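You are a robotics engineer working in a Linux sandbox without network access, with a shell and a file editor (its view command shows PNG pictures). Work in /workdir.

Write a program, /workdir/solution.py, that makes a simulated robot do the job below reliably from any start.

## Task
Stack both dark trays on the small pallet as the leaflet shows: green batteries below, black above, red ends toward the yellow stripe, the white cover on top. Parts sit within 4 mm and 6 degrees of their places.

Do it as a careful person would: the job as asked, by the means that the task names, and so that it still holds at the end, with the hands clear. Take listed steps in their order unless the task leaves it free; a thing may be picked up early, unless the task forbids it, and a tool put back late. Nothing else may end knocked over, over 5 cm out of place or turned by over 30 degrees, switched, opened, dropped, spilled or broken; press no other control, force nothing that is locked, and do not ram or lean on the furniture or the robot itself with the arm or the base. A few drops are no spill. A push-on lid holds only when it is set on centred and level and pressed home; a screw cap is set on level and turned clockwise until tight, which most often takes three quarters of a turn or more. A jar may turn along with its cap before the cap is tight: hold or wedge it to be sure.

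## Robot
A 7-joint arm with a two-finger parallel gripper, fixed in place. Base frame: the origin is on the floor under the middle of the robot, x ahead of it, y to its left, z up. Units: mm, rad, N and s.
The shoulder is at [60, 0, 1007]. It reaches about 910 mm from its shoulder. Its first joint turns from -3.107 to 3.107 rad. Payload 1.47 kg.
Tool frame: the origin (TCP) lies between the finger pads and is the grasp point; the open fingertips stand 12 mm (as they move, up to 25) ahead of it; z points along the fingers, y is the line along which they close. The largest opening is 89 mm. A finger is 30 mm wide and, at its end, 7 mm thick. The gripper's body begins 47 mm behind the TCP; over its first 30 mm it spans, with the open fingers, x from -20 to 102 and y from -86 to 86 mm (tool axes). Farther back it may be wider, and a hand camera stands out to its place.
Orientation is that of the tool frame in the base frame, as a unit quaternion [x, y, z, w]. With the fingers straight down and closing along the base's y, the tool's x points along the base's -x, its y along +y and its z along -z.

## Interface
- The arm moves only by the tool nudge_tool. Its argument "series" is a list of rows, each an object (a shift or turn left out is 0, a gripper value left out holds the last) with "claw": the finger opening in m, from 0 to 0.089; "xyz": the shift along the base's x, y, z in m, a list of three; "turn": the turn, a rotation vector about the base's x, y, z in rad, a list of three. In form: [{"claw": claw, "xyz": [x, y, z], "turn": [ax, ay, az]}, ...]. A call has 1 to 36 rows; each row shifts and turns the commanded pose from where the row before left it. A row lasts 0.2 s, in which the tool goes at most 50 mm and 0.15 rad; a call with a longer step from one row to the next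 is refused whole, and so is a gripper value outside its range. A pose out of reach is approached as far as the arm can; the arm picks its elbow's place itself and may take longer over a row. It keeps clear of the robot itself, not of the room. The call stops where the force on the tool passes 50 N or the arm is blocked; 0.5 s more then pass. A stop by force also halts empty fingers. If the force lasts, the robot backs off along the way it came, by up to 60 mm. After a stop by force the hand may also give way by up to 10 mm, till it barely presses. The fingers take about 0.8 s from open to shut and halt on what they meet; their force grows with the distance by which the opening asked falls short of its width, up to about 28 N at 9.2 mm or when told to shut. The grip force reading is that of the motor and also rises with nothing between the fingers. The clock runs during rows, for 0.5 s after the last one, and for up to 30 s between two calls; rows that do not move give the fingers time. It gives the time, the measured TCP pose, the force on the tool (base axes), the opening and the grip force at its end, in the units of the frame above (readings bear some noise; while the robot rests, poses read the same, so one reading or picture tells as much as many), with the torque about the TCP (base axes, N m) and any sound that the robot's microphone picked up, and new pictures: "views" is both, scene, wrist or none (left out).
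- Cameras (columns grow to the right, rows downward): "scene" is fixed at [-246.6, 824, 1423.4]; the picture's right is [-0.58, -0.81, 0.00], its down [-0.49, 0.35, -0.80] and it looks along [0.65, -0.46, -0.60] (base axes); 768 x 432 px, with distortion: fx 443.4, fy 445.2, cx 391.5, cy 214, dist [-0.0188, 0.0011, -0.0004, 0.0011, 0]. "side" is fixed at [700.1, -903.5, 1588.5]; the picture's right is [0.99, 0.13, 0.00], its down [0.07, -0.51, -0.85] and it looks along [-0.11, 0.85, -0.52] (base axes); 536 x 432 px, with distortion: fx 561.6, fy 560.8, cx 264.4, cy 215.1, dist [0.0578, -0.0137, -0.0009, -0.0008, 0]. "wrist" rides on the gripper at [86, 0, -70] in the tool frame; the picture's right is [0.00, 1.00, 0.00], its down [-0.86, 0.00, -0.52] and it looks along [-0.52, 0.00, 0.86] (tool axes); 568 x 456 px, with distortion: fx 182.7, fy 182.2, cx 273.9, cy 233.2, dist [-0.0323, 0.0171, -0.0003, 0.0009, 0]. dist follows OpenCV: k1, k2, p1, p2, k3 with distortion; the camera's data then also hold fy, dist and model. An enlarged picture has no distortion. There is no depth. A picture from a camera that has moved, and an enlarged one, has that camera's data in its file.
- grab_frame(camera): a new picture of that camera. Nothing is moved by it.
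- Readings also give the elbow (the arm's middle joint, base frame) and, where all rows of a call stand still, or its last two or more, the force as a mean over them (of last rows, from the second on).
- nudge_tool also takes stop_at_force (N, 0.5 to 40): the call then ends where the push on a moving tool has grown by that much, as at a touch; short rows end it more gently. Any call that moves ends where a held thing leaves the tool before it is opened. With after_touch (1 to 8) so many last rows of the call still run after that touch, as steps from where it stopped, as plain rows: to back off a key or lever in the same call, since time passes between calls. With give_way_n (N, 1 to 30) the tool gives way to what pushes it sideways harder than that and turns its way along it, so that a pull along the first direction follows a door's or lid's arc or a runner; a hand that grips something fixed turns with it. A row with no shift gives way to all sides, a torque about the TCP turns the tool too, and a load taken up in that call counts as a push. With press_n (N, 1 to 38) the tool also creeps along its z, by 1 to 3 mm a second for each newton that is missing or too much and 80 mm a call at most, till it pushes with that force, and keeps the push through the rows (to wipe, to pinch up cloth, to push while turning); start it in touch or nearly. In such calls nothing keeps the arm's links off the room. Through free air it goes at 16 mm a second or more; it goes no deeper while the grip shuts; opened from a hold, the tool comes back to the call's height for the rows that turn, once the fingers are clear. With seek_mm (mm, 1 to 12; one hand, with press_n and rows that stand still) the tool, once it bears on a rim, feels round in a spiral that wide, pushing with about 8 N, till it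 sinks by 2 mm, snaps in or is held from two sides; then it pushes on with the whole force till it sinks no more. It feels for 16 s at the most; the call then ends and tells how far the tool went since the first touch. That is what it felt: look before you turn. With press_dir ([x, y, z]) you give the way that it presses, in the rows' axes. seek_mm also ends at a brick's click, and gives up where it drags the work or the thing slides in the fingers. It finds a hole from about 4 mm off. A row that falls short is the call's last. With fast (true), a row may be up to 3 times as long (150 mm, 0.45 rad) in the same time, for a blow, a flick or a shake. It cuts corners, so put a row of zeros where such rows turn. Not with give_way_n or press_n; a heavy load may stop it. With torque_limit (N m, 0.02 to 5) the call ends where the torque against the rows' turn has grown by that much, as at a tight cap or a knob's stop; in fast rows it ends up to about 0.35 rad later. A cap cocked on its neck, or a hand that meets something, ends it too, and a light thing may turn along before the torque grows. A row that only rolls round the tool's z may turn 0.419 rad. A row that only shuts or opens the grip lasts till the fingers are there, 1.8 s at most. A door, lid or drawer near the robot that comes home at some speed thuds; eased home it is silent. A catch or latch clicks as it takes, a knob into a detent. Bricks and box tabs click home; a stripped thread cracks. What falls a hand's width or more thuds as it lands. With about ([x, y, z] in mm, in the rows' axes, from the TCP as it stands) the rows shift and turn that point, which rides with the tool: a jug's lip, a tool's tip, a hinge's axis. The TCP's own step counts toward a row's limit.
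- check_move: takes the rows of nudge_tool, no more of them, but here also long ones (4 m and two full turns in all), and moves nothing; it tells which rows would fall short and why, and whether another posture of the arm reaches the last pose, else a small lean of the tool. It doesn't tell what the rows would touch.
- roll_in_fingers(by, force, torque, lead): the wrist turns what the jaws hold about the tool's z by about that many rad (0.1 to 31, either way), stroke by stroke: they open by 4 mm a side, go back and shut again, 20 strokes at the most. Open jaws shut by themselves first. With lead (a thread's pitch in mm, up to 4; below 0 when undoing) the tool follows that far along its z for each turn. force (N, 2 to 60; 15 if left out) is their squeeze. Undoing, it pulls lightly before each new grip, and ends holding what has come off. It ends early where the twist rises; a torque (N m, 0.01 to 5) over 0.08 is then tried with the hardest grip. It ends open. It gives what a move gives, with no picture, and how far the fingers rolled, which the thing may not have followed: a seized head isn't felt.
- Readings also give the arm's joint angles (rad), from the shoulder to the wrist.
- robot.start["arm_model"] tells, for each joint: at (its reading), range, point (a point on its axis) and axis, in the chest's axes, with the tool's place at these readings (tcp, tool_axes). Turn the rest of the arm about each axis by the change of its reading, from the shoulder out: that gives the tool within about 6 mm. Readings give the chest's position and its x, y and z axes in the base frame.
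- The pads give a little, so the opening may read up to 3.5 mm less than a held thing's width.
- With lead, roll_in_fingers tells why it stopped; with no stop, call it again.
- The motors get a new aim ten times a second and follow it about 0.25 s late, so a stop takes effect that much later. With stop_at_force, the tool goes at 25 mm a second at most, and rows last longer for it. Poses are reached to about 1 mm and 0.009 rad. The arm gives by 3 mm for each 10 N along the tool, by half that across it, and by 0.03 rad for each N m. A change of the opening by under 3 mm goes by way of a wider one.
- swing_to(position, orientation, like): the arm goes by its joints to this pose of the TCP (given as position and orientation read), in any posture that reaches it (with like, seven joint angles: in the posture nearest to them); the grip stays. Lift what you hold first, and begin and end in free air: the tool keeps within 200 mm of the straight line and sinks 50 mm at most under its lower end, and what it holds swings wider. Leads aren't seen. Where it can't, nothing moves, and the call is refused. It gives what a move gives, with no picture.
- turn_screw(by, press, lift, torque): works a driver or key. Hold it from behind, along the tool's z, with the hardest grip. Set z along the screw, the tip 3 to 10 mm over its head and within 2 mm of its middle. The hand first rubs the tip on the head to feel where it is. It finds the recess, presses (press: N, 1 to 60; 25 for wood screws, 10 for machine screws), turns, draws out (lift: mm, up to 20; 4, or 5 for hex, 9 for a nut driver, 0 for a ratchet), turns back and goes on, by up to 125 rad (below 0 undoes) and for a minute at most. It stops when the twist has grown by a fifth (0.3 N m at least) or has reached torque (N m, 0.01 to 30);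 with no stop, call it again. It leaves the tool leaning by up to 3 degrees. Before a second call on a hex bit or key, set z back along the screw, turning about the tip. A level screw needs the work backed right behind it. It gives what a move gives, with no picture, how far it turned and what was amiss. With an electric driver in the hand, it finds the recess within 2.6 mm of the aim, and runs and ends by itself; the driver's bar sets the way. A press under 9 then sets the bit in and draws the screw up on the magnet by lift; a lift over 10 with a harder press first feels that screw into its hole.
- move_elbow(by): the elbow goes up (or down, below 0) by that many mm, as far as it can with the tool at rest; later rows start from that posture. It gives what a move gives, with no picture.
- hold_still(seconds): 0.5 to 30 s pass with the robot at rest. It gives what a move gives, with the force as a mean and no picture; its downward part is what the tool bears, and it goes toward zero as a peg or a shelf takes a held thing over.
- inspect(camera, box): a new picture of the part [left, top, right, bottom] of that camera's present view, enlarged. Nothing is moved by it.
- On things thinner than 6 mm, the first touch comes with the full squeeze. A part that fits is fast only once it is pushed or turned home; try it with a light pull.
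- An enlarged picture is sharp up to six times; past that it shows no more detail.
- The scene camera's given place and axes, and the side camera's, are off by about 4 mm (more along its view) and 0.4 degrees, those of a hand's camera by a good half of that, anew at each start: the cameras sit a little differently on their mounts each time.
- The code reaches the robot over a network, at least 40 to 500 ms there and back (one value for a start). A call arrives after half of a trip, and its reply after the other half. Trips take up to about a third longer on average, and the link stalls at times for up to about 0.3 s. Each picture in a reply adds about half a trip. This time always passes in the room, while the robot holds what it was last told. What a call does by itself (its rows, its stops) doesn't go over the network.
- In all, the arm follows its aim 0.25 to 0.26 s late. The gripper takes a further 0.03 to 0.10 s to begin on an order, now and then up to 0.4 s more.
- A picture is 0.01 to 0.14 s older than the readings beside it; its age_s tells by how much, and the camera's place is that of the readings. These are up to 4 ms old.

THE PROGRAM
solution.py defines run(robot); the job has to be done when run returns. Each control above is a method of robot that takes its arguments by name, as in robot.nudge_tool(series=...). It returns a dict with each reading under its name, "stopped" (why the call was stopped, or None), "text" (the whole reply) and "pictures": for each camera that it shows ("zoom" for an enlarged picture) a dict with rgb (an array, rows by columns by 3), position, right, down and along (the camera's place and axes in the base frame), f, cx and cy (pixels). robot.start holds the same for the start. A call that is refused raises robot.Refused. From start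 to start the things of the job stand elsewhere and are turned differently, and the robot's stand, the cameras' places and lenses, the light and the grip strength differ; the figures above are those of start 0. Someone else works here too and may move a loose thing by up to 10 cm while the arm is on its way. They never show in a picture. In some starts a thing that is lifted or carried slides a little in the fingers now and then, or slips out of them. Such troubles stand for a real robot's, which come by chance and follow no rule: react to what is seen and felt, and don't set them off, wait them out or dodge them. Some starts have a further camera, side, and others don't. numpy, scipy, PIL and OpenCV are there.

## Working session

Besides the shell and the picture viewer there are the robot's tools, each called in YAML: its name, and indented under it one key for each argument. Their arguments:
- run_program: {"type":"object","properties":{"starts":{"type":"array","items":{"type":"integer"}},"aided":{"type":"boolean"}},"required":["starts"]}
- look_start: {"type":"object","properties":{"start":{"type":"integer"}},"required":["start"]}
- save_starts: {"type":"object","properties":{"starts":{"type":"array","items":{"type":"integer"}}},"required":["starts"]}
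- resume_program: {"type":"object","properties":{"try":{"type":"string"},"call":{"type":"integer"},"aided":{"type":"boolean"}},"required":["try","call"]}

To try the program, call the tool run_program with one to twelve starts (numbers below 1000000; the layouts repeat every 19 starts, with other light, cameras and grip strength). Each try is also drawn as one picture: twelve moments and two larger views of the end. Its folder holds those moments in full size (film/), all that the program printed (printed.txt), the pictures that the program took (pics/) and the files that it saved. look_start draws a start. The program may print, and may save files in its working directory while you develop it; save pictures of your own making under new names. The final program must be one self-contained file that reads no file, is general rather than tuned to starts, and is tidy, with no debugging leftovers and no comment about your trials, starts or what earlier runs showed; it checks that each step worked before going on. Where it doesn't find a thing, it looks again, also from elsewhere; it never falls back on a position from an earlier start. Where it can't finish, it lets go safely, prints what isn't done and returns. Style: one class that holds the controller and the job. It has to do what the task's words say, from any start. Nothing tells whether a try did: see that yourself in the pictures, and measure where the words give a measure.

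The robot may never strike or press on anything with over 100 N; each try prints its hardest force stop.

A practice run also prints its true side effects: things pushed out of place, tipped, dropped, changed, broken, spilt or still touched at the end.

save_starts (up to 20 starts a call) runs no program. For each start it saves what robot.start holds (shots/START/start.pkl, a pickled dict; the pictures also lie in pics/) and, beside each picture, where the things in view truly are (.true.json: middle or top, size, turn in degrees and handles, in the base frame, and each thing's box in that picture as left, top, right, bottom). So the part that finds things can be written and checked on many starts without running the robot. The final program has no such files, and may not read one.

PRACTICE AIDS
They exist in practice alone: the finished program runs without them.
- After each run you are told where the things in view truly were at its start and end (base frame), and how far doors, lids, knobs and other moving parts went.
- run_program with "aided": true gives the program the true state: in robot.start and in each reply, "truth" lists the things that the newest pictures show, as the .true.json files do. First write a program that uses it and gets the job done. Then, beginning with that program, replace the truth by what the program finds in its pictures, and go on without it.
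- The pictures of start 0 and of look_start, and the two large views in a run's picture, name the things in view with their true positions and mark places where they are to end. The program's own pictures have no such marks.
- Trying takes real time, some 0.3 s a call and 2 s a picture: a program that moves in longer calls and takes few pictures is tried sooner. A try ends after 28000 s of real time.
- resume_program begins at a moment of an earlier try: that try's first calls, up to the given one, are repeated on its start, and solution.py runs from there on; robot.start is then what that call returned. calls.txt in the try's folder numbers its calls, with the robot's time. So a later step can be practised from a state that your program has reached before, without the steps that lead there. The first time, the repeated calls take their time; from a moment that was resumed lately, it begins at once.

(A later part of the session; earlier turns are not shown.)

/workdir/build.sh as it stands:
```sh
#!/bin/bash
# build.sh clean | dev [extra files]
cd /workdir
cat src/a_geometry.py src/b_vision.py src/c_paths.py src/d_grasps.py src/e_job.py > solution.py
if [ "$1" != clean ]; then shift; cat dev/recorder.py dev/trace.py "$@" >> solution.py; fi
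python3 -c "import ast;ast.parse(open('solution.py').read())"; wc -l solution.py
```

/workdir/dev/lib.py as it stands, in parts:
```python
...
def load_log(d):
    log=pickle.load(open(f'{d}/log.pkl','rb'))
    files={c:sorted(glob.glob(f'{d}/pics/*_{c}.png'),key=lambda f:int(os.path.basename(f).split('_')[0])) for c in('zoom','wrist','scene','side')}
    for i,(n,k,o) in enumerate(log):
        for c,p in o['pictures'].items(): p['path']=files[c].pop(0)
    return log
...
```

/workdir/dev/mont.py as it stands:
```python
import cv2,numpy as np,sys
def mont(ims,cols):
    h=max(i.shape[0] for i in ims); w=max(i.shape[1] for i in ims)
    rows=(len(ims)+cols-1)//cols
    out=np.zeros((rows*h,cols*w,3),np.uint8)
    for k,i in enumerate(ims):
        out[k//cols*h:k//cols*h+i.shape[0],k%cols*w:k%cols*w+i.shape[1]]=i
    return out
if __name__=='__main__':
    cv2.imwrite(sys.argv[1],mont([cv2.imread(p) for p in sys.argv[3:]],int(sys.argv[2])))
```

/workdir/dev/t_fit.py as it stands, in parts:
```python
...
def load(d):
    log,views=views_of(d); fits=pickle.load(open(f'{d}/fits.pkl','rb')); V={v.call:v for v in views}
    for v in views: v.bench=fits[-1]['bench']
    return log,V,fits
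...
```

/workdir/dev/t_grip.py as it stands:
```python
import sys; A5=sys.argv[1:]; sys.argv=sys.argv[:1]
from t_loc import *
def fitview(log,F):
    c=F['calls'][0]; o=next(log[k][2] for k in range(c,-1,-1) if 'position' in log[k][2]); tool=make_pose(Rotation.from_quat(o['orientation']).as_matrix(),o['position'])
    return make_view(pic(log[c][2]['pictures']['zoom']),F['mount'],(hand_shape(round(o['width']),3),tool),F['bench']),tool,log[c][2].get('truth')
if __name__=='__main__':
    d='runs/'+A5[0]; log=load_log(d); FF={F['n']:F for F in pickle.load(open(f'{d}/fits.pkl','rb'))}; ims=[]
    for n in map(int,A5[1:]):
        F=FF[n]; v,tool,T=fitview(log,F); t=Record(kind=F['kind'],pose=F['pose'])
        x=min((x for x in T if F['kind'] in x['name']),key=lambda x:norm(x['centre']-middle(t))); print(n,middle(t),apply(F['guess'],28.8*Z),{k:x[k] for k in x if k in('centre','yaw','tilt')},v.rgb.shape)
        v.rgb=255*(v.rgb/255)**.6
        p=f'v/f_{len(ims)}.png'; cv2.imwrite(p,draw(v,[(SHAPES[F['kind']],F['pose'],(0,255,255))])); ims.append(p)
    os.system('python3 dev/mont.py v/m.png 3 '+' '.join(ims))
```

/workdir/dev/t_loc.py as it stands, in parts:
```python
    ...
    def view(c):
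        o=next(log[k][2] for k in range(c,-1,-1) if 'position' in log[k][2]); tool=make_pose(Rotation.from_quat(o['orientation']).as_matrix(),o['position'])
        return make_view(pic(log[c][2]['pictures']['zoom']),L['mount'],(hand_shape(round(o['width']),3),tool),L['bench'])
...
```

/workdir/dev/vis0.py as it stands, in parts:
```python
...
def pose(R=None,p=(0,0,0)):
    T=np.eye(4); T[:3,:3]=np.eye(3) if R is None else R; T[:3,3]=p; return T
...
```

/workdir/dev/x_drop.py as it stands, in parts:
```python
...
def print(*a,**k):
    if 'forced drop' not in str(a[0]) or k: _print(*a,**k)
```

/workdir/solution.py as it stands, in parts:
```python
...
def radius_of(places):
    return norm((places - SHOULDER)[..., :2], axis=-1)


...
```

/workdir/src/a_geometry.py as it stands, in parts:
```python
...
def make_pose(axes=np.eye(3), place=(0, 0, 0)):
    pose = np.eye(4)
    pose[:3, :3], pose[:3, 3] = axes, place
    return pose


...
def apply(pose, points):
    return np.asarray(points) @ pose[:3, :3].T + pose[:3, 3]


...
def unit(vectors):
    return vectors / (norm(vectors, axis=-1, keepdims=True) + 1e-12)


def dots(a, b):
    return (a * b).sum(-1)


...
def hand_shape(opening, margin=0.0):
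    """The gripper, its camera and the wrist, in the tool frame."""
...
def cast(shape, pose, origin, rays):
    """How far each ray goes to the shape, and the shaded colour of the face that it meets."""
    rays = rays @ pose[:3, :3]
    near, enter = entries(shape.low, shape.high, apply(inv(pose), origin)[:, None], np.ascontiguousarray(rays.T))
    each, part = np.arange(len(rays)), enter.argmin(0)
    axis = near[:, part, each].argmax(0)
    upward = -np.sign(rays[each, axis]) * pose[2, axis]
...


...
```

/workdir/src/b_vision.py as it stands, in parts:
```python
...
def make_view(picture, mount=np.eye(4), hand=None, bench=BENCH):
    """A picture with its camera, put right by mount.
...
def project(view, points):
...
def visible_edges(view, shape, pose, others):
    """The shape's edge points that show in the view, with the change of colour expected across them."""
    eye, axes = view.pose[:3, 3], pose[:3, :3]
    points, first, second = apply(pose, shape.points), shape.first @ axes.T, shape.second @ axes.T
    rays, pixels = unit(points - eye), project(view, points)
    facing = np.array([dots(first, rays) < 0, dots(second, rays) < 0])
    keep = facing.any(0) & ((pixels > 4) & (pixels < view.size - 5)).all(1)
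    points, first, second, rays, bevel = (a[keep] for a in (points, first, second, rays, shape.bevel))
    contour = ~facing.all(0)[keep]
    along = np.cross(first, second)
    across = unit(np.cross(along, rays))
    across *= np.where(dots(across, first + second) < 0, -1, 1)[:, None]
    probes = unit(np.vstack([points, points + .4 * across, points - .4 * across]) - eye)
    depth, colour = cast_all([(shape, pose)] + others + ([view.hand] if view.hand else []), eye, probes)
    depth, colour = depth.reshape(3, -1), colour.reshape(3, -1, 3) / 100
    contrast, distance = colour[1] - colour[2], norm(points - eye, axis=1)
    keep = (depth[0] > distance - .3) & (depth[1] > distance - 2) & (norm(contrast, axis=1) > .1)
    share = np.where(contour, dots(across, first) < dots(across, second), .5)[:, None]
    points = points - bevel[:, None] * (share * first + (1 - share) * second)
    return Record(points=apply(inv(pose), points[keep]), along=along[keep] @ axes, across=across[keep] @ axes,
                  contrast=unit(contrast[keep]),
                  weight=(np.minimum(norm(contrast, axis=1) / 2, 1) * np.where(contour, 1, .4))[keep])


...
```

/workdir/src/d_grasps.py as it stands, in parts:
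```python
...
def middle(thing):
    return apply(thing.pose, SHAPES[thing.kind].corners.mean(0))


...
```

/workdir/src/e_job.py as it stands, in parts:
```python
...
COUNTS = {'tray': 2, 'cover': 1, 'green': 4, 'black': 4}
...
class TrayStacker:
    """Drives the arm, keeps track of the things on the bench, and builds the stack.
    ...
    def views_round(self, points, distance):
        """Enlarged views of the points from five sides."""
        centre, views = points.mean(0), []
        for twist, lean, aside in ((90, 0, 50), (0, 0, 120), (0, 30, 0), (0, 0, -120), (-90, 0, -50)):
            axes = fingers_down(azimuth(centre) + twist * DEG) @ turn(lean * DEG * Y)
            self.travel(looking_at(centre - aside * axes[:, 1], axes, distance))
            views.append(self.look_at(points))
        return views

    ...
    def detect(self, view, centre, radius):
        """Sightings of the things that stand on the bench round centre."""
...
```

```bash
cd /workdir && export OMP_NUM_THREADS=1 && cp v/b_vision.bak src/b_vision.py && cp src/a_geometry.py v/a_geometry.bak && python3 - <<'E'
s=open('src/a_geometry.py').read()
s=s.replace("""    return enter[part, each], shape.colour[part] * (.5 + .5 * np.maximum(upward, -.3))[:, None]""","""    gloss = 100 * (1 - abs(rays[each, axis])) ** 6
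    return enter[part, each], shape.colour[part] * (.5 + .5 * np.maximum(upward, -.3))[:, None] + gloss[:, None]""")
open('src/a_geometry.py','w').write(s)
E
time python3 dev/t_all.py pick,grip,check 015 017 > v/gloss.txt; cat v/gloss.txt
```

```text
015_start22 261 grip green [1.78, -3.11, 0.05, 0.8, 0.42, 90.0]
015_start22 439 grip green [1.34, -3.66, 3.77, 0.84, 5.78, 1.0]
015_start22 496 pick green [1.05, 0.69, 3.5, 0.77, 0.68, 90.0]
015_start25 255 grip green [3.08, 1.09, 0.32, 0.69, 3.91, 90.0]
015_start27 47 grip tray [4.25, 0.11, -0.75, 0.52, 5.22, 1.0]
015_start27 52 grip tray [9.88, -0.68, -0.33, 0.41, 6.24, 3.0]
015_start30 229 pick black [2.22, 0.8, 4.08, 0.84, 1.54, 90.0]
015_start30 230 grip black [1.06, -0.72, 3.45, 0.79, 1.53, 86.0]
015_start34 96 pick green [0.75, -0.2, 3.33, 0.79, 0.99, 90.0]
015_start34 146 pick green [1.25, 0.34, 3.15, 0.8, 1.05, 90.0]
017_start20 138 grip green [4.93, 0.74, 0.1, 0.64, 19.82, 91.0]
017_start20 320 grip green [1.99, -0.47, -3.32, 0.89, 1.47, 4.0]
017_start21 130 grip green [1.88, -14.12, -5.61, 0.73, 0.2, 90.0]
017_start25 170 pick green [0.53, 0.96, 5.04, 0.86, 0.61, 90.0]
017_start25 349 check black [2.33, 3.81, -7.35, 0.62, 3.83, 9.0]
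017_start25 351 pick black [2.37, 3.98, -6.34, 0.77, 2.78, 9.0]
017_start25 357 check black [0.84, 1.22, -6.85, 0.57, 3.41, 9.0]
017_start31 374 grip black [0.39, -2.37, -4.72, 0.9, 1.95, 5.0]
('check', 'black') 85 rms [1.06, 0.58, 1.1] support [0.57, 0.74, 0.8]
('check', 'cover') 19 rms [0.83, 0.26, 0.14] support [0.8, 0.82, 0.89]
('check', 'green') 129 rms [0.96, 0.4, 0.23] support [0.78, 0.81, 0.88]
('check', 'tray') 36 rms [0.94, 0.48, 0.21] support [0.61, 0.61, 0.69]
('grip', 'black') 87 rms [1.04, 0.72, 0.81] support [0.74, 0.81, 0.88]
('grip', 'cover') 19 rms [0.96, 0.58, 0.88] support [0.69, 0.7, 0.81]
('grip', 'green') 130 rms [1.07, 1.42, 0.87] support [0.63, 0.74, 0.92]
('grip', 'tray') 42 rms [1.9, 0.4, 0.51] support [0.41, 0.52, 0.65]
('pick', 'black') 106 rms [1.03, 0.51, 0.82] support [0.77, 0.85, 0.94]
('pick', 'cover') 19 rms [0.9, 0.3, 0.0] support [0.82, 0.86, 0.9]
('pick', 'green') 194 rms [0.97, 0.39, 0.98] support [0.66, 0.77, 0.94]
('pick', 'tray') 49 rms [0.96, 0.38, 0.1] support [0.5, 0.6, 0.76]
real	3m39.834s
user	6m38.726s
sys	0m13.189s
```

```bash
cd /workdir && export OMP_NUM_THREADS=1 && cp v/a_geometry.bak src/a_geometry.py && python3 - <<'E'
s=open('src/b_vision.py').read()
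old=s[s.index('    """The shape\'s edge points that show in the view'):s.index("    along = np.cross(first, second)")]
new='''    """The shape's edge points that show in the view, with the change of colour expected across them.

    Faces seen at a grazing angle shine, so edges that have no other face in view are left out.
    """
    eye, axes = view.pose[:3, 3], pose[:3, :3]
    points, first, second = apply(pose, shape.points), shape.first @ axes.T, shape.second @ axes.T
    rays, pixels = unit(points - eye), project(view, points)
    facing = -np.array([dots(first, rays), dots(second, rays)])
    keep = (facing.max(0) > .2) & ((pixels > 4) & (pixels < view.size - 5)).all(1)
    points, first, second, rays, bevel = (a[keep] for a in (points, first, second, rays, shape.bevel))
    contour = facing.min(0)[keep] <= 0
'''
open('src/b_vision.py','w').write(s.replace(old,new))
E
for f in t_reg t_reg2 t_reg3 t_reg4 t_locs; do echo "== $f"; cat dev/$f.py | cut -c1-220; done
```

```text
== t_reg
import sys; B=sys.argv[1:]; sys.argv=sys.argv[:1]
from t_locs import *
from multiprocessing import Pool
def cases(pat):
    out=[]
    for d in sorted(glob.glob(f'runs/{pat}*')):
        for n,L in enumerate(pickle.load(open(f'{d}/locs.pkl','rb'))):
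            T=[t for t in lost(d,L) if norm((t['centre']-L['centre'])[:2])<200]
            if T: out.append((d,n,T))
    return out
def cands(c):
    d,n,T=c; J,views,L=case(d,n)
    return {k:likely_poses(views,J.bodies(),k,L['centre']) for k in J.missing()}
if __name__=='__main__':
    C=[c for p in B for c in cases(p)]; t0=time.time()
    with Pool(2) as p: R=p.map(cands,C,1)
    pickle.dump((C,R),open('dev/reg.pkl','wb')); print(len(C),time.time()-t0)
== t_reg2
import sys; B2=sys.argv[1:]; sys.argv=sys.argv[:1]
from t_reg import *
import t_loc
def go(a):
    (d,n,T),R=a; J,views,L=case(d,n); t_loc.likely_poses=lambda v,b,k,c: R[k]; sup={}
    m=J.measure
    def me(t,*a): sup[id(t)]=m(t,*a); keep.append(t); return sup[id(t)]
    keep=[]; J.measure=me
    t0=time.time(); t=J.locate(views,L['centre']); best=max(s for k in R for s,_ in R[k]) if any(R.values()) else 0
    if not t: return f"{d[5:]}:{n} NONE {T[0]['name'][:13]} tilt {T[0].get('tilt')} r {norm((T[0]['centre']-L['centre'])[:2]):.0f} score {best:.2f} sup {max(sup.values(),default=0):.2f}",0,time.time()-t0
    x=min(T,key=lambda x:norm(middle(t)-x['centre'])); e=norm(middle(t)-x['centre']); dt=np.arccos(t.pose[2,2])/DEG-x['tilt']
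    s=J.measure(t,views,slack(1,1,1,1))
    return f"{d[5:]}:{n} {t.kind} tilt {x['tilt']} err {e:.1f} dtilt {dt:.0f} score {best:.2f} sup {s:.2f}",e<2.5 and abs(dt)<3 and s>SUPPORT[t.kind]+.08 and best>.15,time.time()-t0
if __name__=='__main__':
    C,R=pickle.load(open('dev/reg.pkl','rb'))
    with Pool(2) as p: O=p.map(go,list(zip(C,R)),1)
    for s,ok,_ in O:
        if not ok: print(s)
    print(sum(bool(o[1]) for o in O),'of',len(O),np.mean([o[2] for o in O]))
== t_reg3
import sys; B3=sys.argv[1:]; sys.argv=sys.argv[:1]
from t_reg import *
C,R=pickle.load(open('dev/reg.pkl','rb'))
for (d,n,T),r in zip(C,R):
    if f'{d[5:]}:{n}' in B3:
        J,views,L=case(d,n); x=T[0]; print(d,n,x['centre'],x['yaw'],x['tilt'],'pallet',apply(inv(J.pallet.pose),x['centre']))
        for k in r:
            for s,p in r[k]:
                t=Record(kind=k,pose=p,fixed=False); o=f"  {s:.2f} {(middle(t)-x['centre']).round()} x{(p[:3,0]*100).round()} z{(p[:3,2]*100).round()}"
                for size in (7,4,2): sup=J.measure(t,views,slack(size,size,2*size,1.5*size)); o+=f' {sup:.2f}'
                print(o,(middle(t)-x['centre']).round(),(t.pose[:3,2]*100).round())
== t_reg4
import sys; sys.argv=sys.argv[:1]
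from t_reg import *
import t_loc
ims=[]
for d,n in (('runs/013_start22',0),('runs/013_start34',3),('runs/013_start34',4)):
    J,views,L=case(d,n); true=L['found'][1]; ev=[make_evidence(v,J.bodies(),115/20) for v in views]
    A=np.arange(-30,31,6); P=np.array([true@make_pose(place=57*Z)@make_pose(turn(a*DEG*X))@make_pose(place=-57*Z) for a in A])
    for st in (2,8):
        LOOKS[BARCODE]=('pale',st); print(d[-2:],n,st,(explained(ev,'black',P[:,:3,:3],P[:,:3,3])*100).round())
    print('   sup',[round(float(J.measure(Record(kind='black',pose=p,fixed=False),views,slack(1,1,1,1))),2) for p in P])
    for e in ev:
        c=project(e.view,middle(Record(kind='black',pose=true))).astype(int); x,y=(c-100).clip(0,e.view.size-200)
        m=e.maps[[COLOURS.index(c) for c in('dark','pale','red')],1:-1,1:-1].transpose(1,2,0)
        ims.append(np.hstack([((m+.6)*150).clip(0,255).astype(np.uint8)[y:y+200,x:x+170],e.view.rgb[y:y+200,x:x+170,::-1].astype(np.uint8)]))
cv2.imwrite('v/m.png',mont(ims,5))
== t_locs
import sys; A=sys.argv[1:]; sys.argv=sys.argv[:1]
from t_loc import *
def lost(d,L):
    log=pickle.load(open(f'{d}/log.pkl','rb')); T={}
    for c in range(L['calls'][0]-1,L['calls'][-1]+1):
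        for t in log[c][2].get('truth',[]) or []: T[(t['name'],tuple(t['centre']))]=t
    known=[Record(kind=k,pose=p) for k,p,f in L['things']]
    return [t for t in T.values() if kind_of(t['name']) in L['missing'] and not any(o.kind==kind_of(t['name']) and norm(middle(o)-t['centre'])<14 for o in known)]
if __name__=='__main__':
  for d in sorted(glob.glob('runs/'+A[0]+'*')):
    for n,L in enumerate(pickle.load(open(f'{d}/locs.pkl','rb'))):
        T=lost(d,L); f=Record(kind=L['found'][0],pose=L['found'][1]) if L['found'] else None
        err=min([norm(middle(f)-t['centre']) for t in T],default=999) if f else None
        if err is None or err>4: print(d[5:],n,L['missing'],'ERR %.0f'%err if f else 'none',[(t['centre'],t['size'],round(norm((t['centre']-L['centre'])[:2]))) for t in T])
```

```bash
cd /workdir && export OMP_NUM_THREADS=1 && cat > dev/t_det2.py <<'E'
import sys; A9=sys.argv[1:]; sys.argv=sys.argv[:1]
from t_grip import *
from multiprocessing import Pool
J=TrayStacker(Record(start=pickle.load(open('shots/0/start.pkl','rb'))))
def go(d):
    log=load_log(d); FF=pickle.load(open(f'{d}/fits.pkl','rb')); out=[]
    pal,mount=pickle.load(open(f'{d}/cal.pkl','rb')); bench=FF[-1]['bench']
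    cs=[c for c,l in enumerate(log) if l[0]=='grab_frame' and c>FF[0]['calls'][0]]
    for c in cs[1:8]:
        o=next(log[k][2] for k in range(c,-1,-1) if 'position' in log[k][2]); tool=make_pose(Rotation.from_quat(o['orientation']).as_matrix(),o['position'])
        v=make_view(pic(log[c][2]['pictures']['wrist']),mount,(hand_shape(round(o['width']),3),tool),bench); T=log[c][2]['truth']
        J.things=[Record(kind='pallet',pose=pal,fixed=True)]; J.bench_height=pal[2,3]
        for s in J.detect(v,v.pose[:3,3],450):
            e=min([norm(x['centre']-middle(s)) for x in T if s.kind in x['name']],default=999)
            out.append((d[5:],c,s.kind,e,s.quality))
    return out
if __name__=='__main__':
    with Pool(2) as p: O=sum(p.map(go,[d for a in A9 for d in sorted(glob.glob(f'runs/{a}*'))],1),[])
    bad=[o for o in O if o[3]>8]
    print(len(O),'sightings',len(bad),'bad'); print([(o[0],o[1],o[2],round(o[3]),round(o[4],2)) for o in bad])
    for k in COUNTS: print(k,np.round(np.sqrt(np.mean([o[3]**2 for o in O if o[2]==k and o[3]<=8])),2),sum(o[2]==k for o in O))
E
cp src/b_vision.py v/b_vision.new; time python3 dev/t_det2.py 015 017; cp v/b_vision.bak src/b_vision.py; python3 dev/t_det2.py 015 017; cp v/b_vision.new src/b_vision.py
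```

```text
613 sightings 2 bad
[('015_start27', 17, 'cover', 11, np.float64(1.51)), ('017_start27', 17, 'cover', 11, np.float64(1.53))]
tray 1.78 115
cover 1.64 85
green 1.7 252
black 1.42 161
612 sightings 2 bad
[('015_start27', 17, 'cover', 11, np.float64(1.6)), ('017_start27', 17, 'cover', 11, np.float64(1.62))]
tray 2.08 115
cover 1.68 85
green 1.71 251
black 1.42 161
real	1m34.619s
user	2m55.098s
sys	0m4.891s
```

```bash
cd /workdir && export OMP_NUM_THREADS=1 && time python3 dev/t_reg.py 015 017 && python3 dev/t_reg2.py
```

```text
Still running in the background as job /tmp/bash_jobs.1000/34222e86a844 (pid 7449).
```

```bash
cd /workdir && cat /tmp/bash_jobs.1000/34222e86a844/stdout /tmp/bash_jobs.1000/34222e86a844/stderr; ps aux | grep t_reg | head
```

```text
112 695.7229344844818

real	11m47.055s
user	20m23.165s
sys	2m6.144s
agent     7778  0.0  0.0   4320  2648 ?        S    03:40   0:00 grep t_reg
```

```bash
cat /tmp/bash_jobs.1000/34222e86a844/stdout
```

```text
112 695.7229344844818
015_start22:0 green tilt 90 err 1.2 dtilt 3 score 0.34 sup 0.78
015_start22:5 green tilt 90 err 1.5 dtilt 3 score 0.34 sup 0.74
015_start23:0 green tilt 77 err 1.7 dtilt 5 score 0.27 sup 0.79
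015_start23:2 green tilt 90 err 1.6 dtilt 4 score 0.30 sup 0.80
015_start25:4 green tilt 90 err 1.3 dtilt 4 score 0.32 sup 0.79
015_start28:1 green tilt 180 err 3.5 dtilt -6 score 0.28 sup 0.60
015_start30:3 black tilt 90 err 1.7 dtilt 4 score 0.25 sup 0.90
015_start34:3 green tilt 90 err 1.2 dtilt 3 score 0.45 sup 0.80
015_start36:3 green tilt 90 err 1.3 dtilt 4 score 0.33 sup 0.61
015_start36:4 green tilt 90 err 0.3 dtilt 4 score 0.45 sup 0.73
017_start20:0 green tilt 74 err 0.6 dtilt 4 score 0.28 sup 0.76
017_start23:3 green tilt 90 err 1.5 dtilt 3 score 0.38 sup 0.75
017_start25:3 green tilt 90 err 1.3 dtilt 5 score 0.33 sup 0.79
017_start30:0 tray tilt 83 err 3.5 dtilt 1 score 0.54 sup 0.65
98 of 112 10.553298726677895
```

```bash
cd /workdir && export OMP_NUM_THREADS=1 && python3 - <<'E'
s=open('src/e_job.py').read()
s=s.replace("""        for twist, lean, aside in ((90, 0, 50), (0, 0, 120), (0, 30, 0), (0, 0, -120), (-90, 0, -50)):
""","""        slant = 30 if radius_of(centre) > 450 else -20
        for twist, lean, aside in ((90, 0, 50), (0, 0, 120), (0, slant, 0), (0, 0, -120), (-90, 0, -50)):
""")
open('src/e_job.py','w').write(s)
E
rm -rf src_c7; cp -r src src_c7; ./build.sh dev; grep -c x_drop solution.py; grep -n "forced\|DROP" solution.py | head; python3 -c "import solution"; cat dev/story.sh
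```

```text
1647 solution.py
0
#!/bin/bash
grep -E '!!|##|locate|aside|SEATED|forget' runs/$1/trace.txt | sed -E 's/\| clock.*//; s/ +/ /g; s/SEATED ([a-z]+) d.*/ok \1/; s/\([0-9.]+s\)//; s/missing //; s/\| w.*//' | awk '{k=$0; sub(/^\[[^]]*\]/,"",k); if(k!=p) print; p=k}' | cut -c1-150
```

run_program:
  starts: [110,111,112,113,114,115,116,117,118,119,120,121]

```text
start 110: the program ran to its end; ended at 690 s after 308 calls; force stops 0; side effects: none; picture: runs/018_start110/film.png
truly, at the start (base frame, mm): dark pocket tray middle [696.0, 262.0, 780.0], turned -79.0 degrees; slim green battery middle [513.0, 191.0, 769.0], turned 43.0 degrees; slim green battery middle [390.0, 172.0, 769.0], turned -99.0 degrees; slim green battery middle [398.0, 331.0, 769.0], turned -31.0 degrees; slim green battery middle [530.0, 367.0, 769.0], turned -140.0 degrees; dark pocket tray middle [698.0, -379.0, 780.0], turned 79.0 degrees; slim black battery middle [471.0, -349.0, 769.0], turned 0.0 degrees; slim black battery middle [438.0, -221.0, 769.0], turned -37.0 degrees; slim black battery middle [524.0, -503.0, 769.0], turned 88.0 degrees; slim black battery middle [407.0, -428.0, 769.0], turned -139.0 degrees; stack cover middle [432.0, -13.0, 759.0], turned -99.0 degrees; small pallet middle [625.0, -50.0, 763.0], turned -90.0 degrees
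truly, at the end (base frame, mm): dark pocket tray middle [626.0, -50.0, 820.0], turned -91.0 degrees; slim green battery middle [626.0, 24.0, 821.0], turned 0.0 degrees; slim green battery middle [626.0, -26.0, 821.0], turned 0.0 degrees; slim green battery middle [625.0, -75.0, 821.0], turned 0.0 degrees; slim green battery middle [624.0, -126.0, 821.0], turned 0.0 degrees; dark pocket tray middle [625.0, -50.0, 893.0], turned 90.0 degrees; slim black battery middle [625.0, -24.0, 894.0], turned 0.0 degrees; slim black battery middle [626.0, 25.0, 894.0], turned 0.0 degrees; slim black battery middle [626.0, -125.0, 894.0], turned 0.0 degrees; slim black battery middle [625.0, -75.0, 894.0], turned 0.0 degrees; stack cover middle [625.0, -50.0, 945.0], turned 90.0 degrees; small pallet middle [625.0, -50.0, 763.0], turned -90.0 degrees
The stack is complete.

start 111: the program ran to its end; ended at 731 s after 365 calls; force stops 0; side effects: none; picture: runs/018_start111/film.png
truly, at the start (base frame, mm): dark pocket tray middle [205.0, 698.0, 780.0], turned 137.0 degrees; slim green battery middle [135.0, 445.0, 769.0], turned 76.0 degrees; slim green battery middle [191.0, 394.0, 769.0], turned -142.0 degrees; slim green battery middle [-18.0, 609.0, 769.0], turned -126.0 degrees; slim green battery middle [39.0, 539.0, 769.0], turned 57.0 degrees; dark pocket tray middle [704.0, 261.0, 780.0], turned 5.0 degrees; slim black battery middle [445.0, 192.0, 769.0], turned -73.0 degrees; slim black battery middle [385.0, 137.0, 769.0], turned -40.0 degrees; slim black battery middle [497.0, 83.0, 769.0], turned 27.0 degrees; slim black battery middle [584.0, 61.0, 769.0], turned 37.0 degrees; stack cover middle [310.0, 310.0, 759.0], turned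 -45.0 degrees; small pallet middle [442.0, 442.0, 763.0], turned -45.0 degrees
truly, at the end (base frame, mm): dark pocket tray middle [443.0, 442.0, 893.0], turned 135.0 degrees; slim green battery middle [390.0, 494.0, 821.0], turned 45.0 degrees; slim green battery middle [460.0, 423.0, 821.0], turned 45.0 degrees; slim green battery middle [496.0, 389.0, 821.0], turned 45.0 degrees; slim green battery middle [426.0, 460.0, 821.0], turned 45.0 degrees; dark pocket tray middle [442.0, 442.0, 820.0], turned -45.0 degrees; slim black battery middle [390.0, 494.0, 894.0], turned 45.0 degrees; slim black battery middle [425.0, 459.0, 894.0], turned 46.0 degrees; slim black battery middle [462.0, 424.0, 894.0], turned 46.0 degrees; slim black battery middle [496.0, 389.0, 894.0], turned 45.0 degrees; stack cover middle [443.0, 441.0, 945.0], turned 135.0 degrees; small pallet middle [442.0, 442.0, 763.0], turned -45.0 degrees; leaflet middle [616.0, 695.0, 873.0], turned -46.0 degrees
Setback with the cover: it is no longer where it was seen
The stack is complete.

start 112: the program ran to its end; ended at 652 s after 337 calls; force stops 0; side effects: none; picture: runs/018_start112/film.png
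truly, at the start (base frame, mm): dark pocket tray middle [709.0, 373.0, 780.0], turned 106.0 degrees; slim green battery middle [376.0, 340.0, 769.0], turned -121.0 degrees; slim green battery middle [333.0, 249.0, 769.0], turned 15.0 degrees; slim green battery middle [300.0, 484.0, 769.0], turned 135.0 degrees; slim green battery middle [434.0, 463.0, 769.0], turned 132.0 degrees; dark pocket tray middle [553.0, -273.0, 780.0], turned -87.0 degrees; slim black battery middle [397.0, -172.0, 769.0], turned 11.0 degrees; slim black battery middle [252.0, -223.0, 769.0], turned 82.0 degrees; slim black battery middle [505.0, -451.0, 769.0], turned 93.0 degrees; slim black battery middle [385.0, -404.0, 769.0], turned 112.0 degrees; stack cover middle [341.0, 40.0, 759.0], turned -85.0 degrees; small pallet middle [525.0, 50.0, 763.0], turned -90.0 degrees
truly, at the end (base frame, mm): dark pocket tray middle [525.0, 49.0, 893.0], turned 90.0 degrees; slim green battery middle [525.0, -26.0, 821.0], turned 0.0 degrees; slim green battery middle [526.0, 125.0, 821.0], turned 0.0 degrees; slim green battery middle [525.0, 25.0, 821.0], turned 0.0 degrees; slim green battery middle [525.0, 75.0, 821.0], turned -1.0 degrees; dark pocket tray middle [525.0, 50.0, 820.0], turned -90.0 degrees; slim black battery middle [524.0, 124.0, 894.0], turned 0.0 degrees; slim black battery middle [525.0, 74.0, 894.0], turned 0.0 degrees; slim black battery middle [526.0, 25.0, 894.0], turned -1.0 degrees; slim black battery middle [525.0, -25.0, 894.0], turned 0.0 degrees; stack cover middle [525.0, 50.0, 945.0], turned -90.0 degrees; leaflet middle [780.0, -29.0, 873.0], turned -84.0 degrees; small pallet middle [525.0, 50.0, 763.0], turned -90.0 degrees
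The stack is complete.

start 113: the program ran to its end; ended at 606 s after 324 calls; force stops 0; side effects: none; picture: runs/018_start113/film.png
truly, at the start (base frame, mm): dark pocket tray middle [353.0, 623.0, 780.0], turned 93.0 degrees; slim green battery middle [255.0, 394.0, 769.0], turned -48.0 degrees; slim green battery middle [336.0, 328.0, 769.0], turned -133.0 degrees; slim green battery middle [173.0, 471.0, 769.0], turned 51.0 degrees; slim green battery middle [89.0, 586.0, 769.0], turned 17.0 degrees; dark pocket tray middle [862.0, 102.0, 780.0], turned 82.0 degrees; slim black battery middle [608.0, 123.0, 769.0], turned -107.0 degrees; slim black battery middle [740.0, 240.0, 769.0], turned 51.0 degrees; slim black battery middle [544.0, 39.0, 769.0], turned -30.0 degrees; slim black battery middle [686.0, -70.0, 769.0], turned 137.0 degrees; stack cover middle [410.0, 181.0, 759.0], turned 147.0 degrees; small pallet middle [548.0, 336.0, 763.0], turned -45.0 degrees
truly, at the end (base frame, mm): dark pocket tray middle [549.0, 336.0, 820.0], turned 135.0 degrees; slim green battery middle [496.0, 389.0, 821.0], turned 45.0 degrees; slim green battery middle [601.0, 283.0, 821.0], turned 45.0 degrees; slim green battery middle [531.0, 355.0, 821.0], turned 45.0 degrees; slim green battery middle [566.0, 319.0, 821.0], turned 44.0 degrees; dark pocket tray middle [549.0, 337.0, 893.0], turned 135.0 degrees; slim black battery middle [496.0, 390.0, 894.0], turned 45.0 degrees; slim black battery middle [567.0, 320.0, 894.0], turned 45.0 degrees; slim black battery middle [531.0, 355.0, 894.0], turned 45.0 degrees; slim black battery middle [602.0, 284.0, 894.0], turned 44.0 degrees; stack cover middle [549.0, 335.0,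 945.0], turned 135.0 degrees; small pallet middle [548.0, 336.0, 763.0], turned -45.0 degrees
The stack is complete.

start 114: the program ran to its end; ended at 598 s after 322 calls; force stops 0; side effects: none; picture: runs/018_start114/film.png
truly, at the start (base frame, mm): dark pocket tray middle [341.0, 678.0, 780.0], turned 97.0 degrees; slim green battery middle [301.0, 374.0, 769.0], turned 130.0 degrees; slim green battery middle [129.0, 621.0, 769.0], turned 27.0 degrees; slim green battery middle [233.0, 489.0, 769.0], turned 135.0 degrees; slim green battery middle [359.0, 441.0, 769.0], turned 136.0 degrees; dark pocket tray middle [856.0, 78.0, 780.0], turned -111.0 degrees; slim black battery middle [618.0, 110.0, 769.0], turned -102.0 degrees; slim black battery middle [716.0, 223.0, 769.0], turned -159.0 degrees; slim black battery middle [722.0, -25.0, 769.0], turned -37.0 degrees; slim black battery middle [578.0, 36.0, 769.0], turned 136.0 degrees; stack cover middle [468.0, 211.0, 759.0], turned -50.0 degrees
truly, at the end (base frame, mm): dark pocket tray middle [584.0, 372.0, 820.0], turned 135.0 degrees; slim green battery middle [567.0, 389.0, 821.0], turned 45.0 degrees; slim green battery middle [636.0, 318.0, 821.0], turned 45.0 degrees; slim green battery middle [601.0, 354.0, 821.0], turned 44.0 degrees; slim green battery middle [532.0, 425.0, 821.0], turned 44.0 degrees; dark pocket tray middle [584.0, 371.0, 893.0], turned -45.0 degrees; slim black battery middle [532.0, 425.0, 894.0], turned 45.0 degrees; slim black battery middle [636.0, 317.0, 894.0], turned 45.0 degrees; slim black battery middle [602.0, 353.0, 894.0], turned 44.0 degrees; slim black battery middle [566.0, 389.0, 894.0], turned 44.0 degrees;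 stack cover middle [583.0, 370.0, 945.0], turned -45.0 degrees; small pallet middle [583.0, 371.0, 763.0], turned -45.0 degrees
The stack is complete.

start 115: the program ran to its end; ended at 799 s after 350 calls; force stops 0; side effects: none; picture: runs/018_start115/film.png
truly, at the start (base frame, mm): dark pocket tray middle [313.0, 514.0, 780.0], turned -39.0 degrees; slim green battery middle [323.0, 289.0, 769.0], turned 41.0 degrees; slim green battery middle [254.0, 359.0, 769.0], turned -129.0 degrees; slim green battery middle [209.0, 276.0, 769.0], turned -51.0 degrees; slim green battery middle [111.0, 426.0, 769.0], turned 34.0 degrees; dark pocket tray middle [843.0, 147.0, 780.0], turned 39.0 degrees; slim black battery middle [512.0, 2.0, 769.0], turned 57.0 degrees; slim black battery middle [667.0, 21.0, 769.0], turned 156.0 degrees; slim black battery middle [579.0, -60.0, 769.0], turned 69.0 degrees; slim black battery middle [699.0, -151.0, 769.0], turned -101.0 degrees; stack cover middle [393.0, 130.0, 759.0], turned -32.0 degrees
truly, at the end (base frame, mm): dark pocket tray middle [547.0, 265.0, 820.0], turned -45.0 degrees; slim green battery middle [494.0, 317.0, 821.0], turned 45.0 degrees; slim green battery middle [601.0, 213.0, 821.0], turned 46.0 degrees; slim green battery middle [529.0, 283.0, 821.0], turned 45.0 degrees; slim green battery middle [564.0, 247.0, 821.0], turned 46.0 degrees; dark pocket tray middle [547.0, 265.0, 893.0], turned 135.0 degrees; slim black battery middle [494.0, 317.0, 894.0], turned 45.0 degrees; slim black battery middle [600.0, 211.0, 894.0], turned 45.0 degrees; slim black battery middle [529.0, 283.0, 894.0], turned 45.0 degrees; slim black battery middle [565.0, 248.0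, 894.0], turned 45.0 degrees; stack cover middle [548.0, 265.0, 945.0], turned 135.0 degrees; small pallet middle [548.0, 265.0, 763.0], turned -45.0 degrees; leaflet middle [675.0, 523.0, 873.0], turned -40.0 degrees
Setback with the cover: it is no longer where it was seen
The stack is complete.

start 116: the program ran to its end; ended at 1042 s after 474 calls; force stops 0; side effects: stack black on the floor; picture: runs/018_start116/film.png
truly, at the start (base frame, mm): dark pocket tray middle [325.0, 752.0, 780.0], turned -28.0 degrees; slim green battery middle [310.0, 415.0, 769.0], turned 87.0 degrees; slim green battery middle [400.0, 535.0, 769.0], turned -120.0 degrees; slim green battery middle [195.0, 515.0, 769.0], turned 124.0 degrees; slim green battery middle [256.0, 631.0, 769.0], turned -29.0 degrees; dark pocket tray middle [816.0, 248.0, 780.0], turned -50.0 degrees; slim black battery middle [582.0, 178.0, 769.0], turned 42.0 degrees; slim black battery middle [631.0, 162.0, 769.0], turned 42.0 degrees; slim black battery middle [760.0, 108.0, 769.0], turned 160.0 degrees; slim black battery middle [753.0, -31.0, 769.0], turned -110.0 degrees; stack cover middle [464.0, 302.0, 759.0], turned -40.0 degrees; small pallet middle [583.0, 442.0, 763.0], turned -45.0 degrees
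truly, at the end (base frame, mm): dark pocket tray middle [583.0, 443.0, 893.0], turned -45.0 degrees; slim green battery middle [531.0, 495.0, 821.0], turned 45.0 degrees; slim green battery middle [637.0, 389.0, 821.0], turned 45.0 degrees; slim green battery middle [566.0, 459.0, 821.0], turned 44.0 degrees; slim green battery middle [601.0, 423.0, 821.0], turned 45.0 degrees; dark pocket tray middle [584.0, 442.0, 820.0], turned -45.0 degrees; slim black battery middle [246.0, -241.0, 12.0], turned 67.0 degrees; slim black battery middle [600.0, 425.0, 894.0], turned 45.0 degrees; slim black battery middle [565.0, 460.0, 894.0], turned 45.0 degrees; slim black battery middle [530.0, 495.0, 894.0], turned 45.0 degrees; stack cover middle [464.0, 302.0, 759.0], turned -40.0 degrees
Setback with the upper tray: it slipped out of the fingers
Setback with the black batteries: it slipped out of the fingers
Setback with the black batteries: row 28 steps farther than a row can; nothing moved
Stopped: the black batteries could not be found or put in place.
Not done: the black batteries, the cover.

start 117: the program ran to its end; ended at 681 s after 323 calls; force stops 0; side effects: none; picture: runs/018_start117/film.png
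truly, at the start (base frame, mm): dark pocket tray middle [315.0, 735.0, 780.0], turned -166.0 degrees; slim green battery middle [198.0, 478.0, 769.0], turned -134.0 degrees; slim green battery middle [64.0, 640.0, 769.0], turned -83.0 degrees; slim green battery middle [104.0, 550.0, 769.0], turned 32.0 degrees; slim green battery middle [146.0, 505.0, 769.0], turned 40.0 degrees; dark pocket tray middle [795.0, 223.0, 780.0], turned 32.0 degrees; slim black battery middle [564.0, 278.0, 769.0], turned 142.0 degrees; slim black battery middle [532.0, 187.0, 769.0], turned -127.0 degrees; slim black battery middle [686.0, 46.0, 769.0], turned 125.0 degrees; slim black battery middle [560.0, 53.0, 769.0], turned -28.0 degrees; stack cover middle [331.0, 348.0, 759.0], turned -47.0 degrees
truly, at the end (base frame, mm): dark pocket tray middle [477.0, 478.0, 820.0], turned 135.0 degrees; slim green battery middle [495.0, 461.0, 821.0], turned 45.0 degrees; slim green battery middle [529.0, 426.0, 821.0], turned 45.0 degrees; slim green battery middle [459.0, 496.0, 821.0], turned 45.0 degrees; slim green battery middle [424.0, 532.0, 821.0], turned 45.0 degrees; dark pocket tray middle [477.0, 478.0, 893.0], turned 135.0 degrees; slim black battery middle [424.0, 531.0, 894.0], turned 45.0 degrees; slim black battery middle [531.0, 426.0, 894.0], turned 45.0 degrees; slim black battery middle [494.0, 461.0, 894.0], turned 45.0 degrees; slim black battery middle [460.0, 497.0, 894.0], turned 45.0 degrees; stack cover middle [478.0, 478.0, 945.0], turned -45.0 degrees; small pallet middle [477.0, 478.0, 763.0], turned -45.0 degrees; leaflet middle [768.0, 624.0, 873.0], turned -43.0 degrees
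The stack is complete.

start 118: the program ran to its end; ended at 961 s after 466 calls; force stops 0; side effects: none; picture: runs/018_start118/film.png
truly, at the start (base frame, mm): dark pocket tray middle [292.0, 617.0, 780.0], turned -150.0 degrees; slim green battery middle [413.0, 557.0, 769.0], turned -142.0 degrees; slim green battery middle [369.0, 351.0, 769.0], turned -156.0 degrees; slim green battery middle [279.0, 421.0, 769.0], turned 54.0 degrees; slim green battery middle [321.0, 287.0, 769.0], turned 138.0 degrees; dark pocket tray middle [861.0, 170.0, 780.0], turned -2.0 degrees; slim black battery middle [585.0, 42.0, 769.0], turned 30.0 degrees; slim black battery middle [675.0, 54.0, 769.0], turned 42.0 degrees; slim black battery middle [781.0, 11.0, 769.0], turned 130.0 degrees; slim black battery middle [789.0, -137.0, 769.0], turned -105.0 degrees; stack cover middle [482.0, 187.0, 759.0], turned -50.0 degrees
truly, at the end (base frame, mm): dark pocket tray middle [619.0, 336.0, 820.0], turned 135.0 degrees; slim green battery middle [672.0, 283.0, 821.0], turned 45.0 degrees; slim green battery middle [637.0, 317.0, 821.0], turned 45.0 degrees; slim green battery middle [567.0, 388.0, 821.0], turned 45.0 degrees; slim green battery middle [601.0, 353.0, 821.0], turned 45.0 degrees; dark pocket tray middle [618.0, 336.0, 893.0], turned -45.0 degrees; slim black battery middle [600.0, 354.0, 894.0], turned 45.0 degrees; slim black battery middle [565.0, 389.0, 894.0], turned 45.0 degrees; slim black battery middle [636.0, 319.0, 894.0], turned 45.0 degrees; slim black battery middle [671.0, 282.0, 894.0], turned 45.0 degrees; stack cover middle [618.0, 335.0, 945.0], turned -45.0 degrees; small pallet middle [619.0, 336.0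, 763.0], turned -45.0 degrees
Setback with the black batteries: it slipped out of the fingers
Setback with the black batteries: it is not where it was put
The stack is complete.

start 119: the program ran to its end; ended at 917 s after 457 calls; force stops 0; side effects: none; picture: runs/018_start119/film.png
truly, at the start (base frame, mm): dark pocket tray middle [300.0, 616.0, 780.0], turned -139.0 degrees; slim green battery middle [87.0, 631.0, 769.0], turned 59.0 degrees; slim green battery middle [170.0, 401.0, 769.0], turned -43.0 degrees; slim green battery middle [101.0, 532.0, 769.0], turned 39.0 degrees; slim green battery middle [-9.0, 572.0, 769.0], turned -20.0 degrees; dark pocket tray middle [699.0, 105.0, 780.0], turned -115.0 degrees; slim black battery middle [404.0, 147.0, 769.0], turned 48.0 degrees; slim black battery middle [461.0, 69.0, 769.0], turned -7.0 degrees; slim black battery middle [573.0, -7.0, 769.0], turned -57.0 degrees; slim black battery middle [621.0, 282.0, 769.0], turned -108.0 degrees; stack cover middle [297.0, 247.0, 759.0], turned 129.0 degrees; small pallet middle [442.0, 371.0, 763.0], turned -45.0 degrees; leaflet middle [637.0, 606.0, 873.0], turned -47.0 degrees
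truly, at the end (base frame, mm): dark pocket tray middle [443.0, 372.0, 820.0], turned 135.0 degrees; slim green battery middle [425.0, 389.0, 821.0], turned 45.0 degrees; slim green battery middle [389.0, 424.0, 821.0], turned 45.0 degrees; slim green battery middle [461.0, 355.0, 821.0], turned 45.0 degrees; slim green battery middle [496.0, 320.0, 821.0], turned 45.0 degrees; dark pocket tray middle [444.0, 372.0, 893.0], turned -45.0 degrees; slim black battery middle [391.0, 425.0, 894.0], turned 46.0 degrees; slim black battery middle [427.0, 389.0, 894.0], turned 45.0 degrees; slim black battery middle [496.0, 319.0, 894.0], turned 45.0 degrees; slim black battery middle [462.0, 355.0, 894.0], turned 45.0 degrees; stack cover middle [443.0, 371.0, 945.0], turned -45.0 degrees; small pallet middle [442.0, 372.0, 763.0], turned -45.0 degrees
Setback with the green batteries: it slipped out of the fingers
Setback with the black batteries: it slipped out of the fingers
The stack is complete.

start 120: the program ran to its end; ended at 671 s after 358 calls; force stops 0; side effects: none; picture: runs/018_start120/film.png
truly, at the start (base frame, mm): dark pocket tray middle [569.0, 242.0, 780.0], turned 92.0 degrees; slim green battery middle [416.0, 17.0, 769.0], turned 6.0 degrees; slim green battery middle [391.0, 117.0, 769.0], turned 1.0 degrees; slim green battery middle [381.0, 172.0, 769.0], turned -173.0 degrees; slim green battery middle [350.0, 235.0, 769.0], turned -161.0 degrees; dark pocket tray middle [566.0, -420.0, 780.0], turned 91.0 degrees; slim black battery middle [428.0, -345.0, 769.0], turned -168.0 degrees; slim black battery middle [342.0, -598.0, 769.0], turned -32.0 degrees; slim black battery middle [682.0, -374.0, 769.0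], turned 60.0 degrees; slim black battery middle [514.0, -634.0, 769.0], turned -60.0 degrees; stack cover middle [401.0, -182.0, 759.0], turned -87.0 degrees
truly, at the end (base frame, mm): dark pocket tray middle [575.0, -150.0, 893.0], turned 90.0 degrees; slim green battery middle [575.0, -75.0, 821.0], turned 0.0 degrees; slim green battery middle [575.0, -126.0, 821.0], turned 0.0 degrees; slim green battery middle [575.0, -176.0, 821.0], turned 0.0 degrees; slim green battery middle [577.0, -226.0, 821.0], turned 0.0 degrees; dark pocket tray middle [576.0, -150.0, 820.0], turned 90.0 degrees; slim black battery middle [575.0, -75.0, 894.0], turned 0.0 degrees; slim black battery middle [576.0, -125.0, 894.0], turned 0.0 degrees; slim black battery middle [576.0, -174.0, 894.0], turned 0.0 degrees; slim black battery middle [575.0, -224.0, 894.0], turned 0.0 degrees; stack cover middle [575.0, -150.0, 945.0], turned -90.0 degrees; small pallet middle [575.0, -150.0, 763.0], turned -90.0 degrees; leaflet middle [819.0, -85.0, 873.0], turned -88.0 degrees
The stack is complete.

start 121: the program ran to its end; ended at 627 s after 326 calls; force stops 0; side effects: none; picture: runs/018_start121/film.png
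truly, at the start (base frame, mm): dark pocket tray middle [423.0, 646.0, 780.0], turned 61.0 degrees; slim green battery middle [341.0, 399.0, 769.0], turned -139.0 degrees; slim green battery middle [180.0, 467.0, 769.0], turned 138.0 degrees; slim green battery middle [244.0, 504.0, 769.0], turned -70.0 degrees; slim green battery middle [164.0, 686.0, 769.0], turned -127.0 degrees; dark pocket tray middle [908.0, 149.0, 780.0], turned -26.0 degrees; slim black battery middle [671.0, 188.0, 769.0], turned -143.0 degrees; slim black battery middle [611.0, 19.0, 769.0], turned -34.0 degrees; slim black battery middle [725.0, 51.0, 769.0], turned -76.0 degrees; slim black battery middle [769.0, -78.0, 769.0], turned 43.0 degrees; stack cover middle [413.0, 251.0, 759.0], turned -44.0 degrees; small pallet middle [583.0, 371.0, 763.0], turned -45.0 degrees
truly, at the end (base frame, mm): dark pocket tray middle [584.0, 371.0, 820.0], turned -45.0 degrees; slim green battery middle [601.0, 353.0, 821.0], turned 44.0 degrees; slim green battery middle [532.0, 424.0, 821.0], turned 45.0 degrees; slim green battery middle [566.0, 388.0, 821.0], turned 45.0 degrees; slim green battery middle [637.0, 318.0, 821.0], turned 45.0 degrees; dark pocket tray middle [584.0, 371.0, 893.0], turned -45.0 degrees; slim black battery middle [636.0, 318.0, 894.0], turned 45.0 degrees; slim black battery middle [531.0, 425.0, 894.0], turned 45.0 degrees; slim black battery middle [566.0, 390.0, 894.0], turned 45.0 degrees; slim black battery middle [602.0, 354.0, 894.0], turned 44.0 degrees; stack cover middle [584.0, 371.0, 945.0], turned -45.0 degrees; small pallet middle [583.0, 371.0, 763.0], turned -45.0 degrees
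The stack is complete.
```

```bash
cd /workdir && dev/story.sh 018_start116; grep -n -B8 -A6 'slipped' runs/018_start116/trace.txt | cut -c1-330 | tail -22
```

```text
[50 100s] ok tray
[77 146s] ok green
[175 321s] !! follow it slipped out of the fingers 
[177 324s] forget tray [406.9 655.2 828.8]
[193 355s] locate [406.6 654.8 740. ] ['tray'] -> ('tray', '[348.9 701.4 739.9] yaw -22.2 up [ 0. -0.1 100. ]') 
[225 436s] ok tray
[252 492s] ok black
[291 568s] !! follow it slipped out of the fingers 
[293 571s] forget black [535.9 267. 928.5]
[309 598s] locate [535.7 266.9 740. ] ['black'] -> None 
[320 647s] locate [442.5 300.7 740. ] ['black'] -> None 
[330 685s] locate [612. 130.7 740. ] ['black'] -> None 
[343 724s] locate [584.1 441.9 740. ] ['black'] -> None 
[373 788s] ok black
[391 823s] locate [584.1 441.9 740. ] ['black'] -> None 
[402 864s] locate [442.5 300.7 740. ] ['black'] -> None 
[412 901s] locate [753.6 272. 740. ] ['black'] -> ('black', '[829.8 460.7 841.6] yaw -164.2 up [-39.4 91.7 5.9]') 
[420 918s] aside 1 ('drag', array([ -10., -120., 0.]))
[421 918s] !! follow row 28 steps farther than a row can; nothing moved 
[423 924s] forget black [829.8 460.7 841.6]
[439 952s] locate [818.4 487.1 740. ] ['black'] -> None 
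[449 983s] locate [753.6 272. 740. ] ['black'] -> ('black', '[776.4 474. 854.8] yaw -64.6 up [ 20.9 46.9 -85.8]') 
[457 1003s] aside 1 None
[457 1003s] ## freeing None
[473 1037s] aside 1 None
[473 1037s] ## freeing None
[473 1037s] !! place the black batteries could not be found or put in place 
121-[177 324s] forget tray [406.9 655.2 828.8]
122-[177 324s] straighten [0.965, 0.749, 0.188, 1.265, -0.216, 0.792, 0.197]
123-[183 334s] leaflet ['[745.7 520.8 740. ] yaw -57.3 up [38.2 24.5 89.1]']
124-[183 334s] search [406.6 654.8 868.8]
125-[193 355s] measure#63 tray sup 0.81 [348.9 701.5 739.9] yaw -22.2 up [  0.   -0.1 100. ] d [-0.5  1.2 -2.4] r [-2.   0.4  0.3] 
126-[193 355s] measure#64 tray sup 0.81 [348.9 701.4 739.9] yaw -22.2 up [  0.   -0.1 100. ] d [-0. -0. -0.] r [-0.  0.  0.] 
--
215-[279 544s] measure#122 black sup 0.77 [565.8 459.3 865.6] yaw 45.1 up [  0.2  -0.1 100. ] d [ 0.2 -0.2 -0.7] r [ 0.1 -0.   0. ] 
216-[279 544s] measure#123 black sup 0.80 [565.8 459.2 865.6] yaw 45.1 up [  0.1  -0.1 100. ] d [-0.3 -0.5  0.8] r [0.  0.  0.3] 
217-[279 544s] SEATED black d [ 0.1 -0.5  0.8] r [0.  0.  0.3]
218-[279 544s] plan black [583.1 178.1 740. ] cost 3.6 w 25.0 open 39.0 tip [-38.4   0.   26. ] z [   0.    0. -100.] twists 24 7 (2.2s)
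219-[281 549s] plan black [583.1 178.  740. ] cost 4.3 w 25.0 open 32.0 tip [-38.4   0.   26. ] z [   0.    0. -100.] twists 25 7 (2.0s)
220-[285 556s] measure#124 black sup 0.99 [582.9 177.5 740. ] yaw 41.6 up [ -0.  -0. 100.] d [-0.1 -0.6 -0. ] r [ 0.  -0.  -0.1] 
221-[287 559s] settled d [0.3 0.3 0.1] r [-0.   0.1 -0.1]
222-[289 563s] shut 25.0 28.1 F [-0.6, 0.2, -0.2]
223:[291 568s] !! follow it slipped out of the fingers | w 0.2 F [-0.5, 0.4, 0.4] | clock: 568.0 ; position: [507.6, 240.5, 979.2] ; orientation: [0.929, 0.37, 0.004, 0.001] ; wrist_force: [-0.5, 0.4, 0.4] ; torque: [-0.07, -0.05, -0.01] ; width: 0.2 ; grasp_force: 21.9 ; joint angles: [0.667, 0.1
224-[293 571s] forget black [535.9 267.  928.5]
225-[293 571s] straighten [0.66, 0.096, -0.176, 1.759, 0.014, 1.285, -0.272]
226-[299 578s] leaflet ['[749.1 517.4 740. ] yaw -56.0 up [37.6 25.4 89.1]']
227-[299 578s] search [535.7 266.9 957.3]
228-[309 598s] measure#125 cover sup 0.89 [465.3 301.7 740.1] yaw 139.9 up [  0.  -0. 100.] d [-0.1  0.4  0.2] r [0. 0. 0.] 
229-[309 598s] measure#126 cover sup 0.89 [465.3 301.7 740.1] yaw 139.9 up [  0.5  -0.1 100. ] d [-0.   0.3  0.2] r [ 0.   0.3 -0. ] 
```

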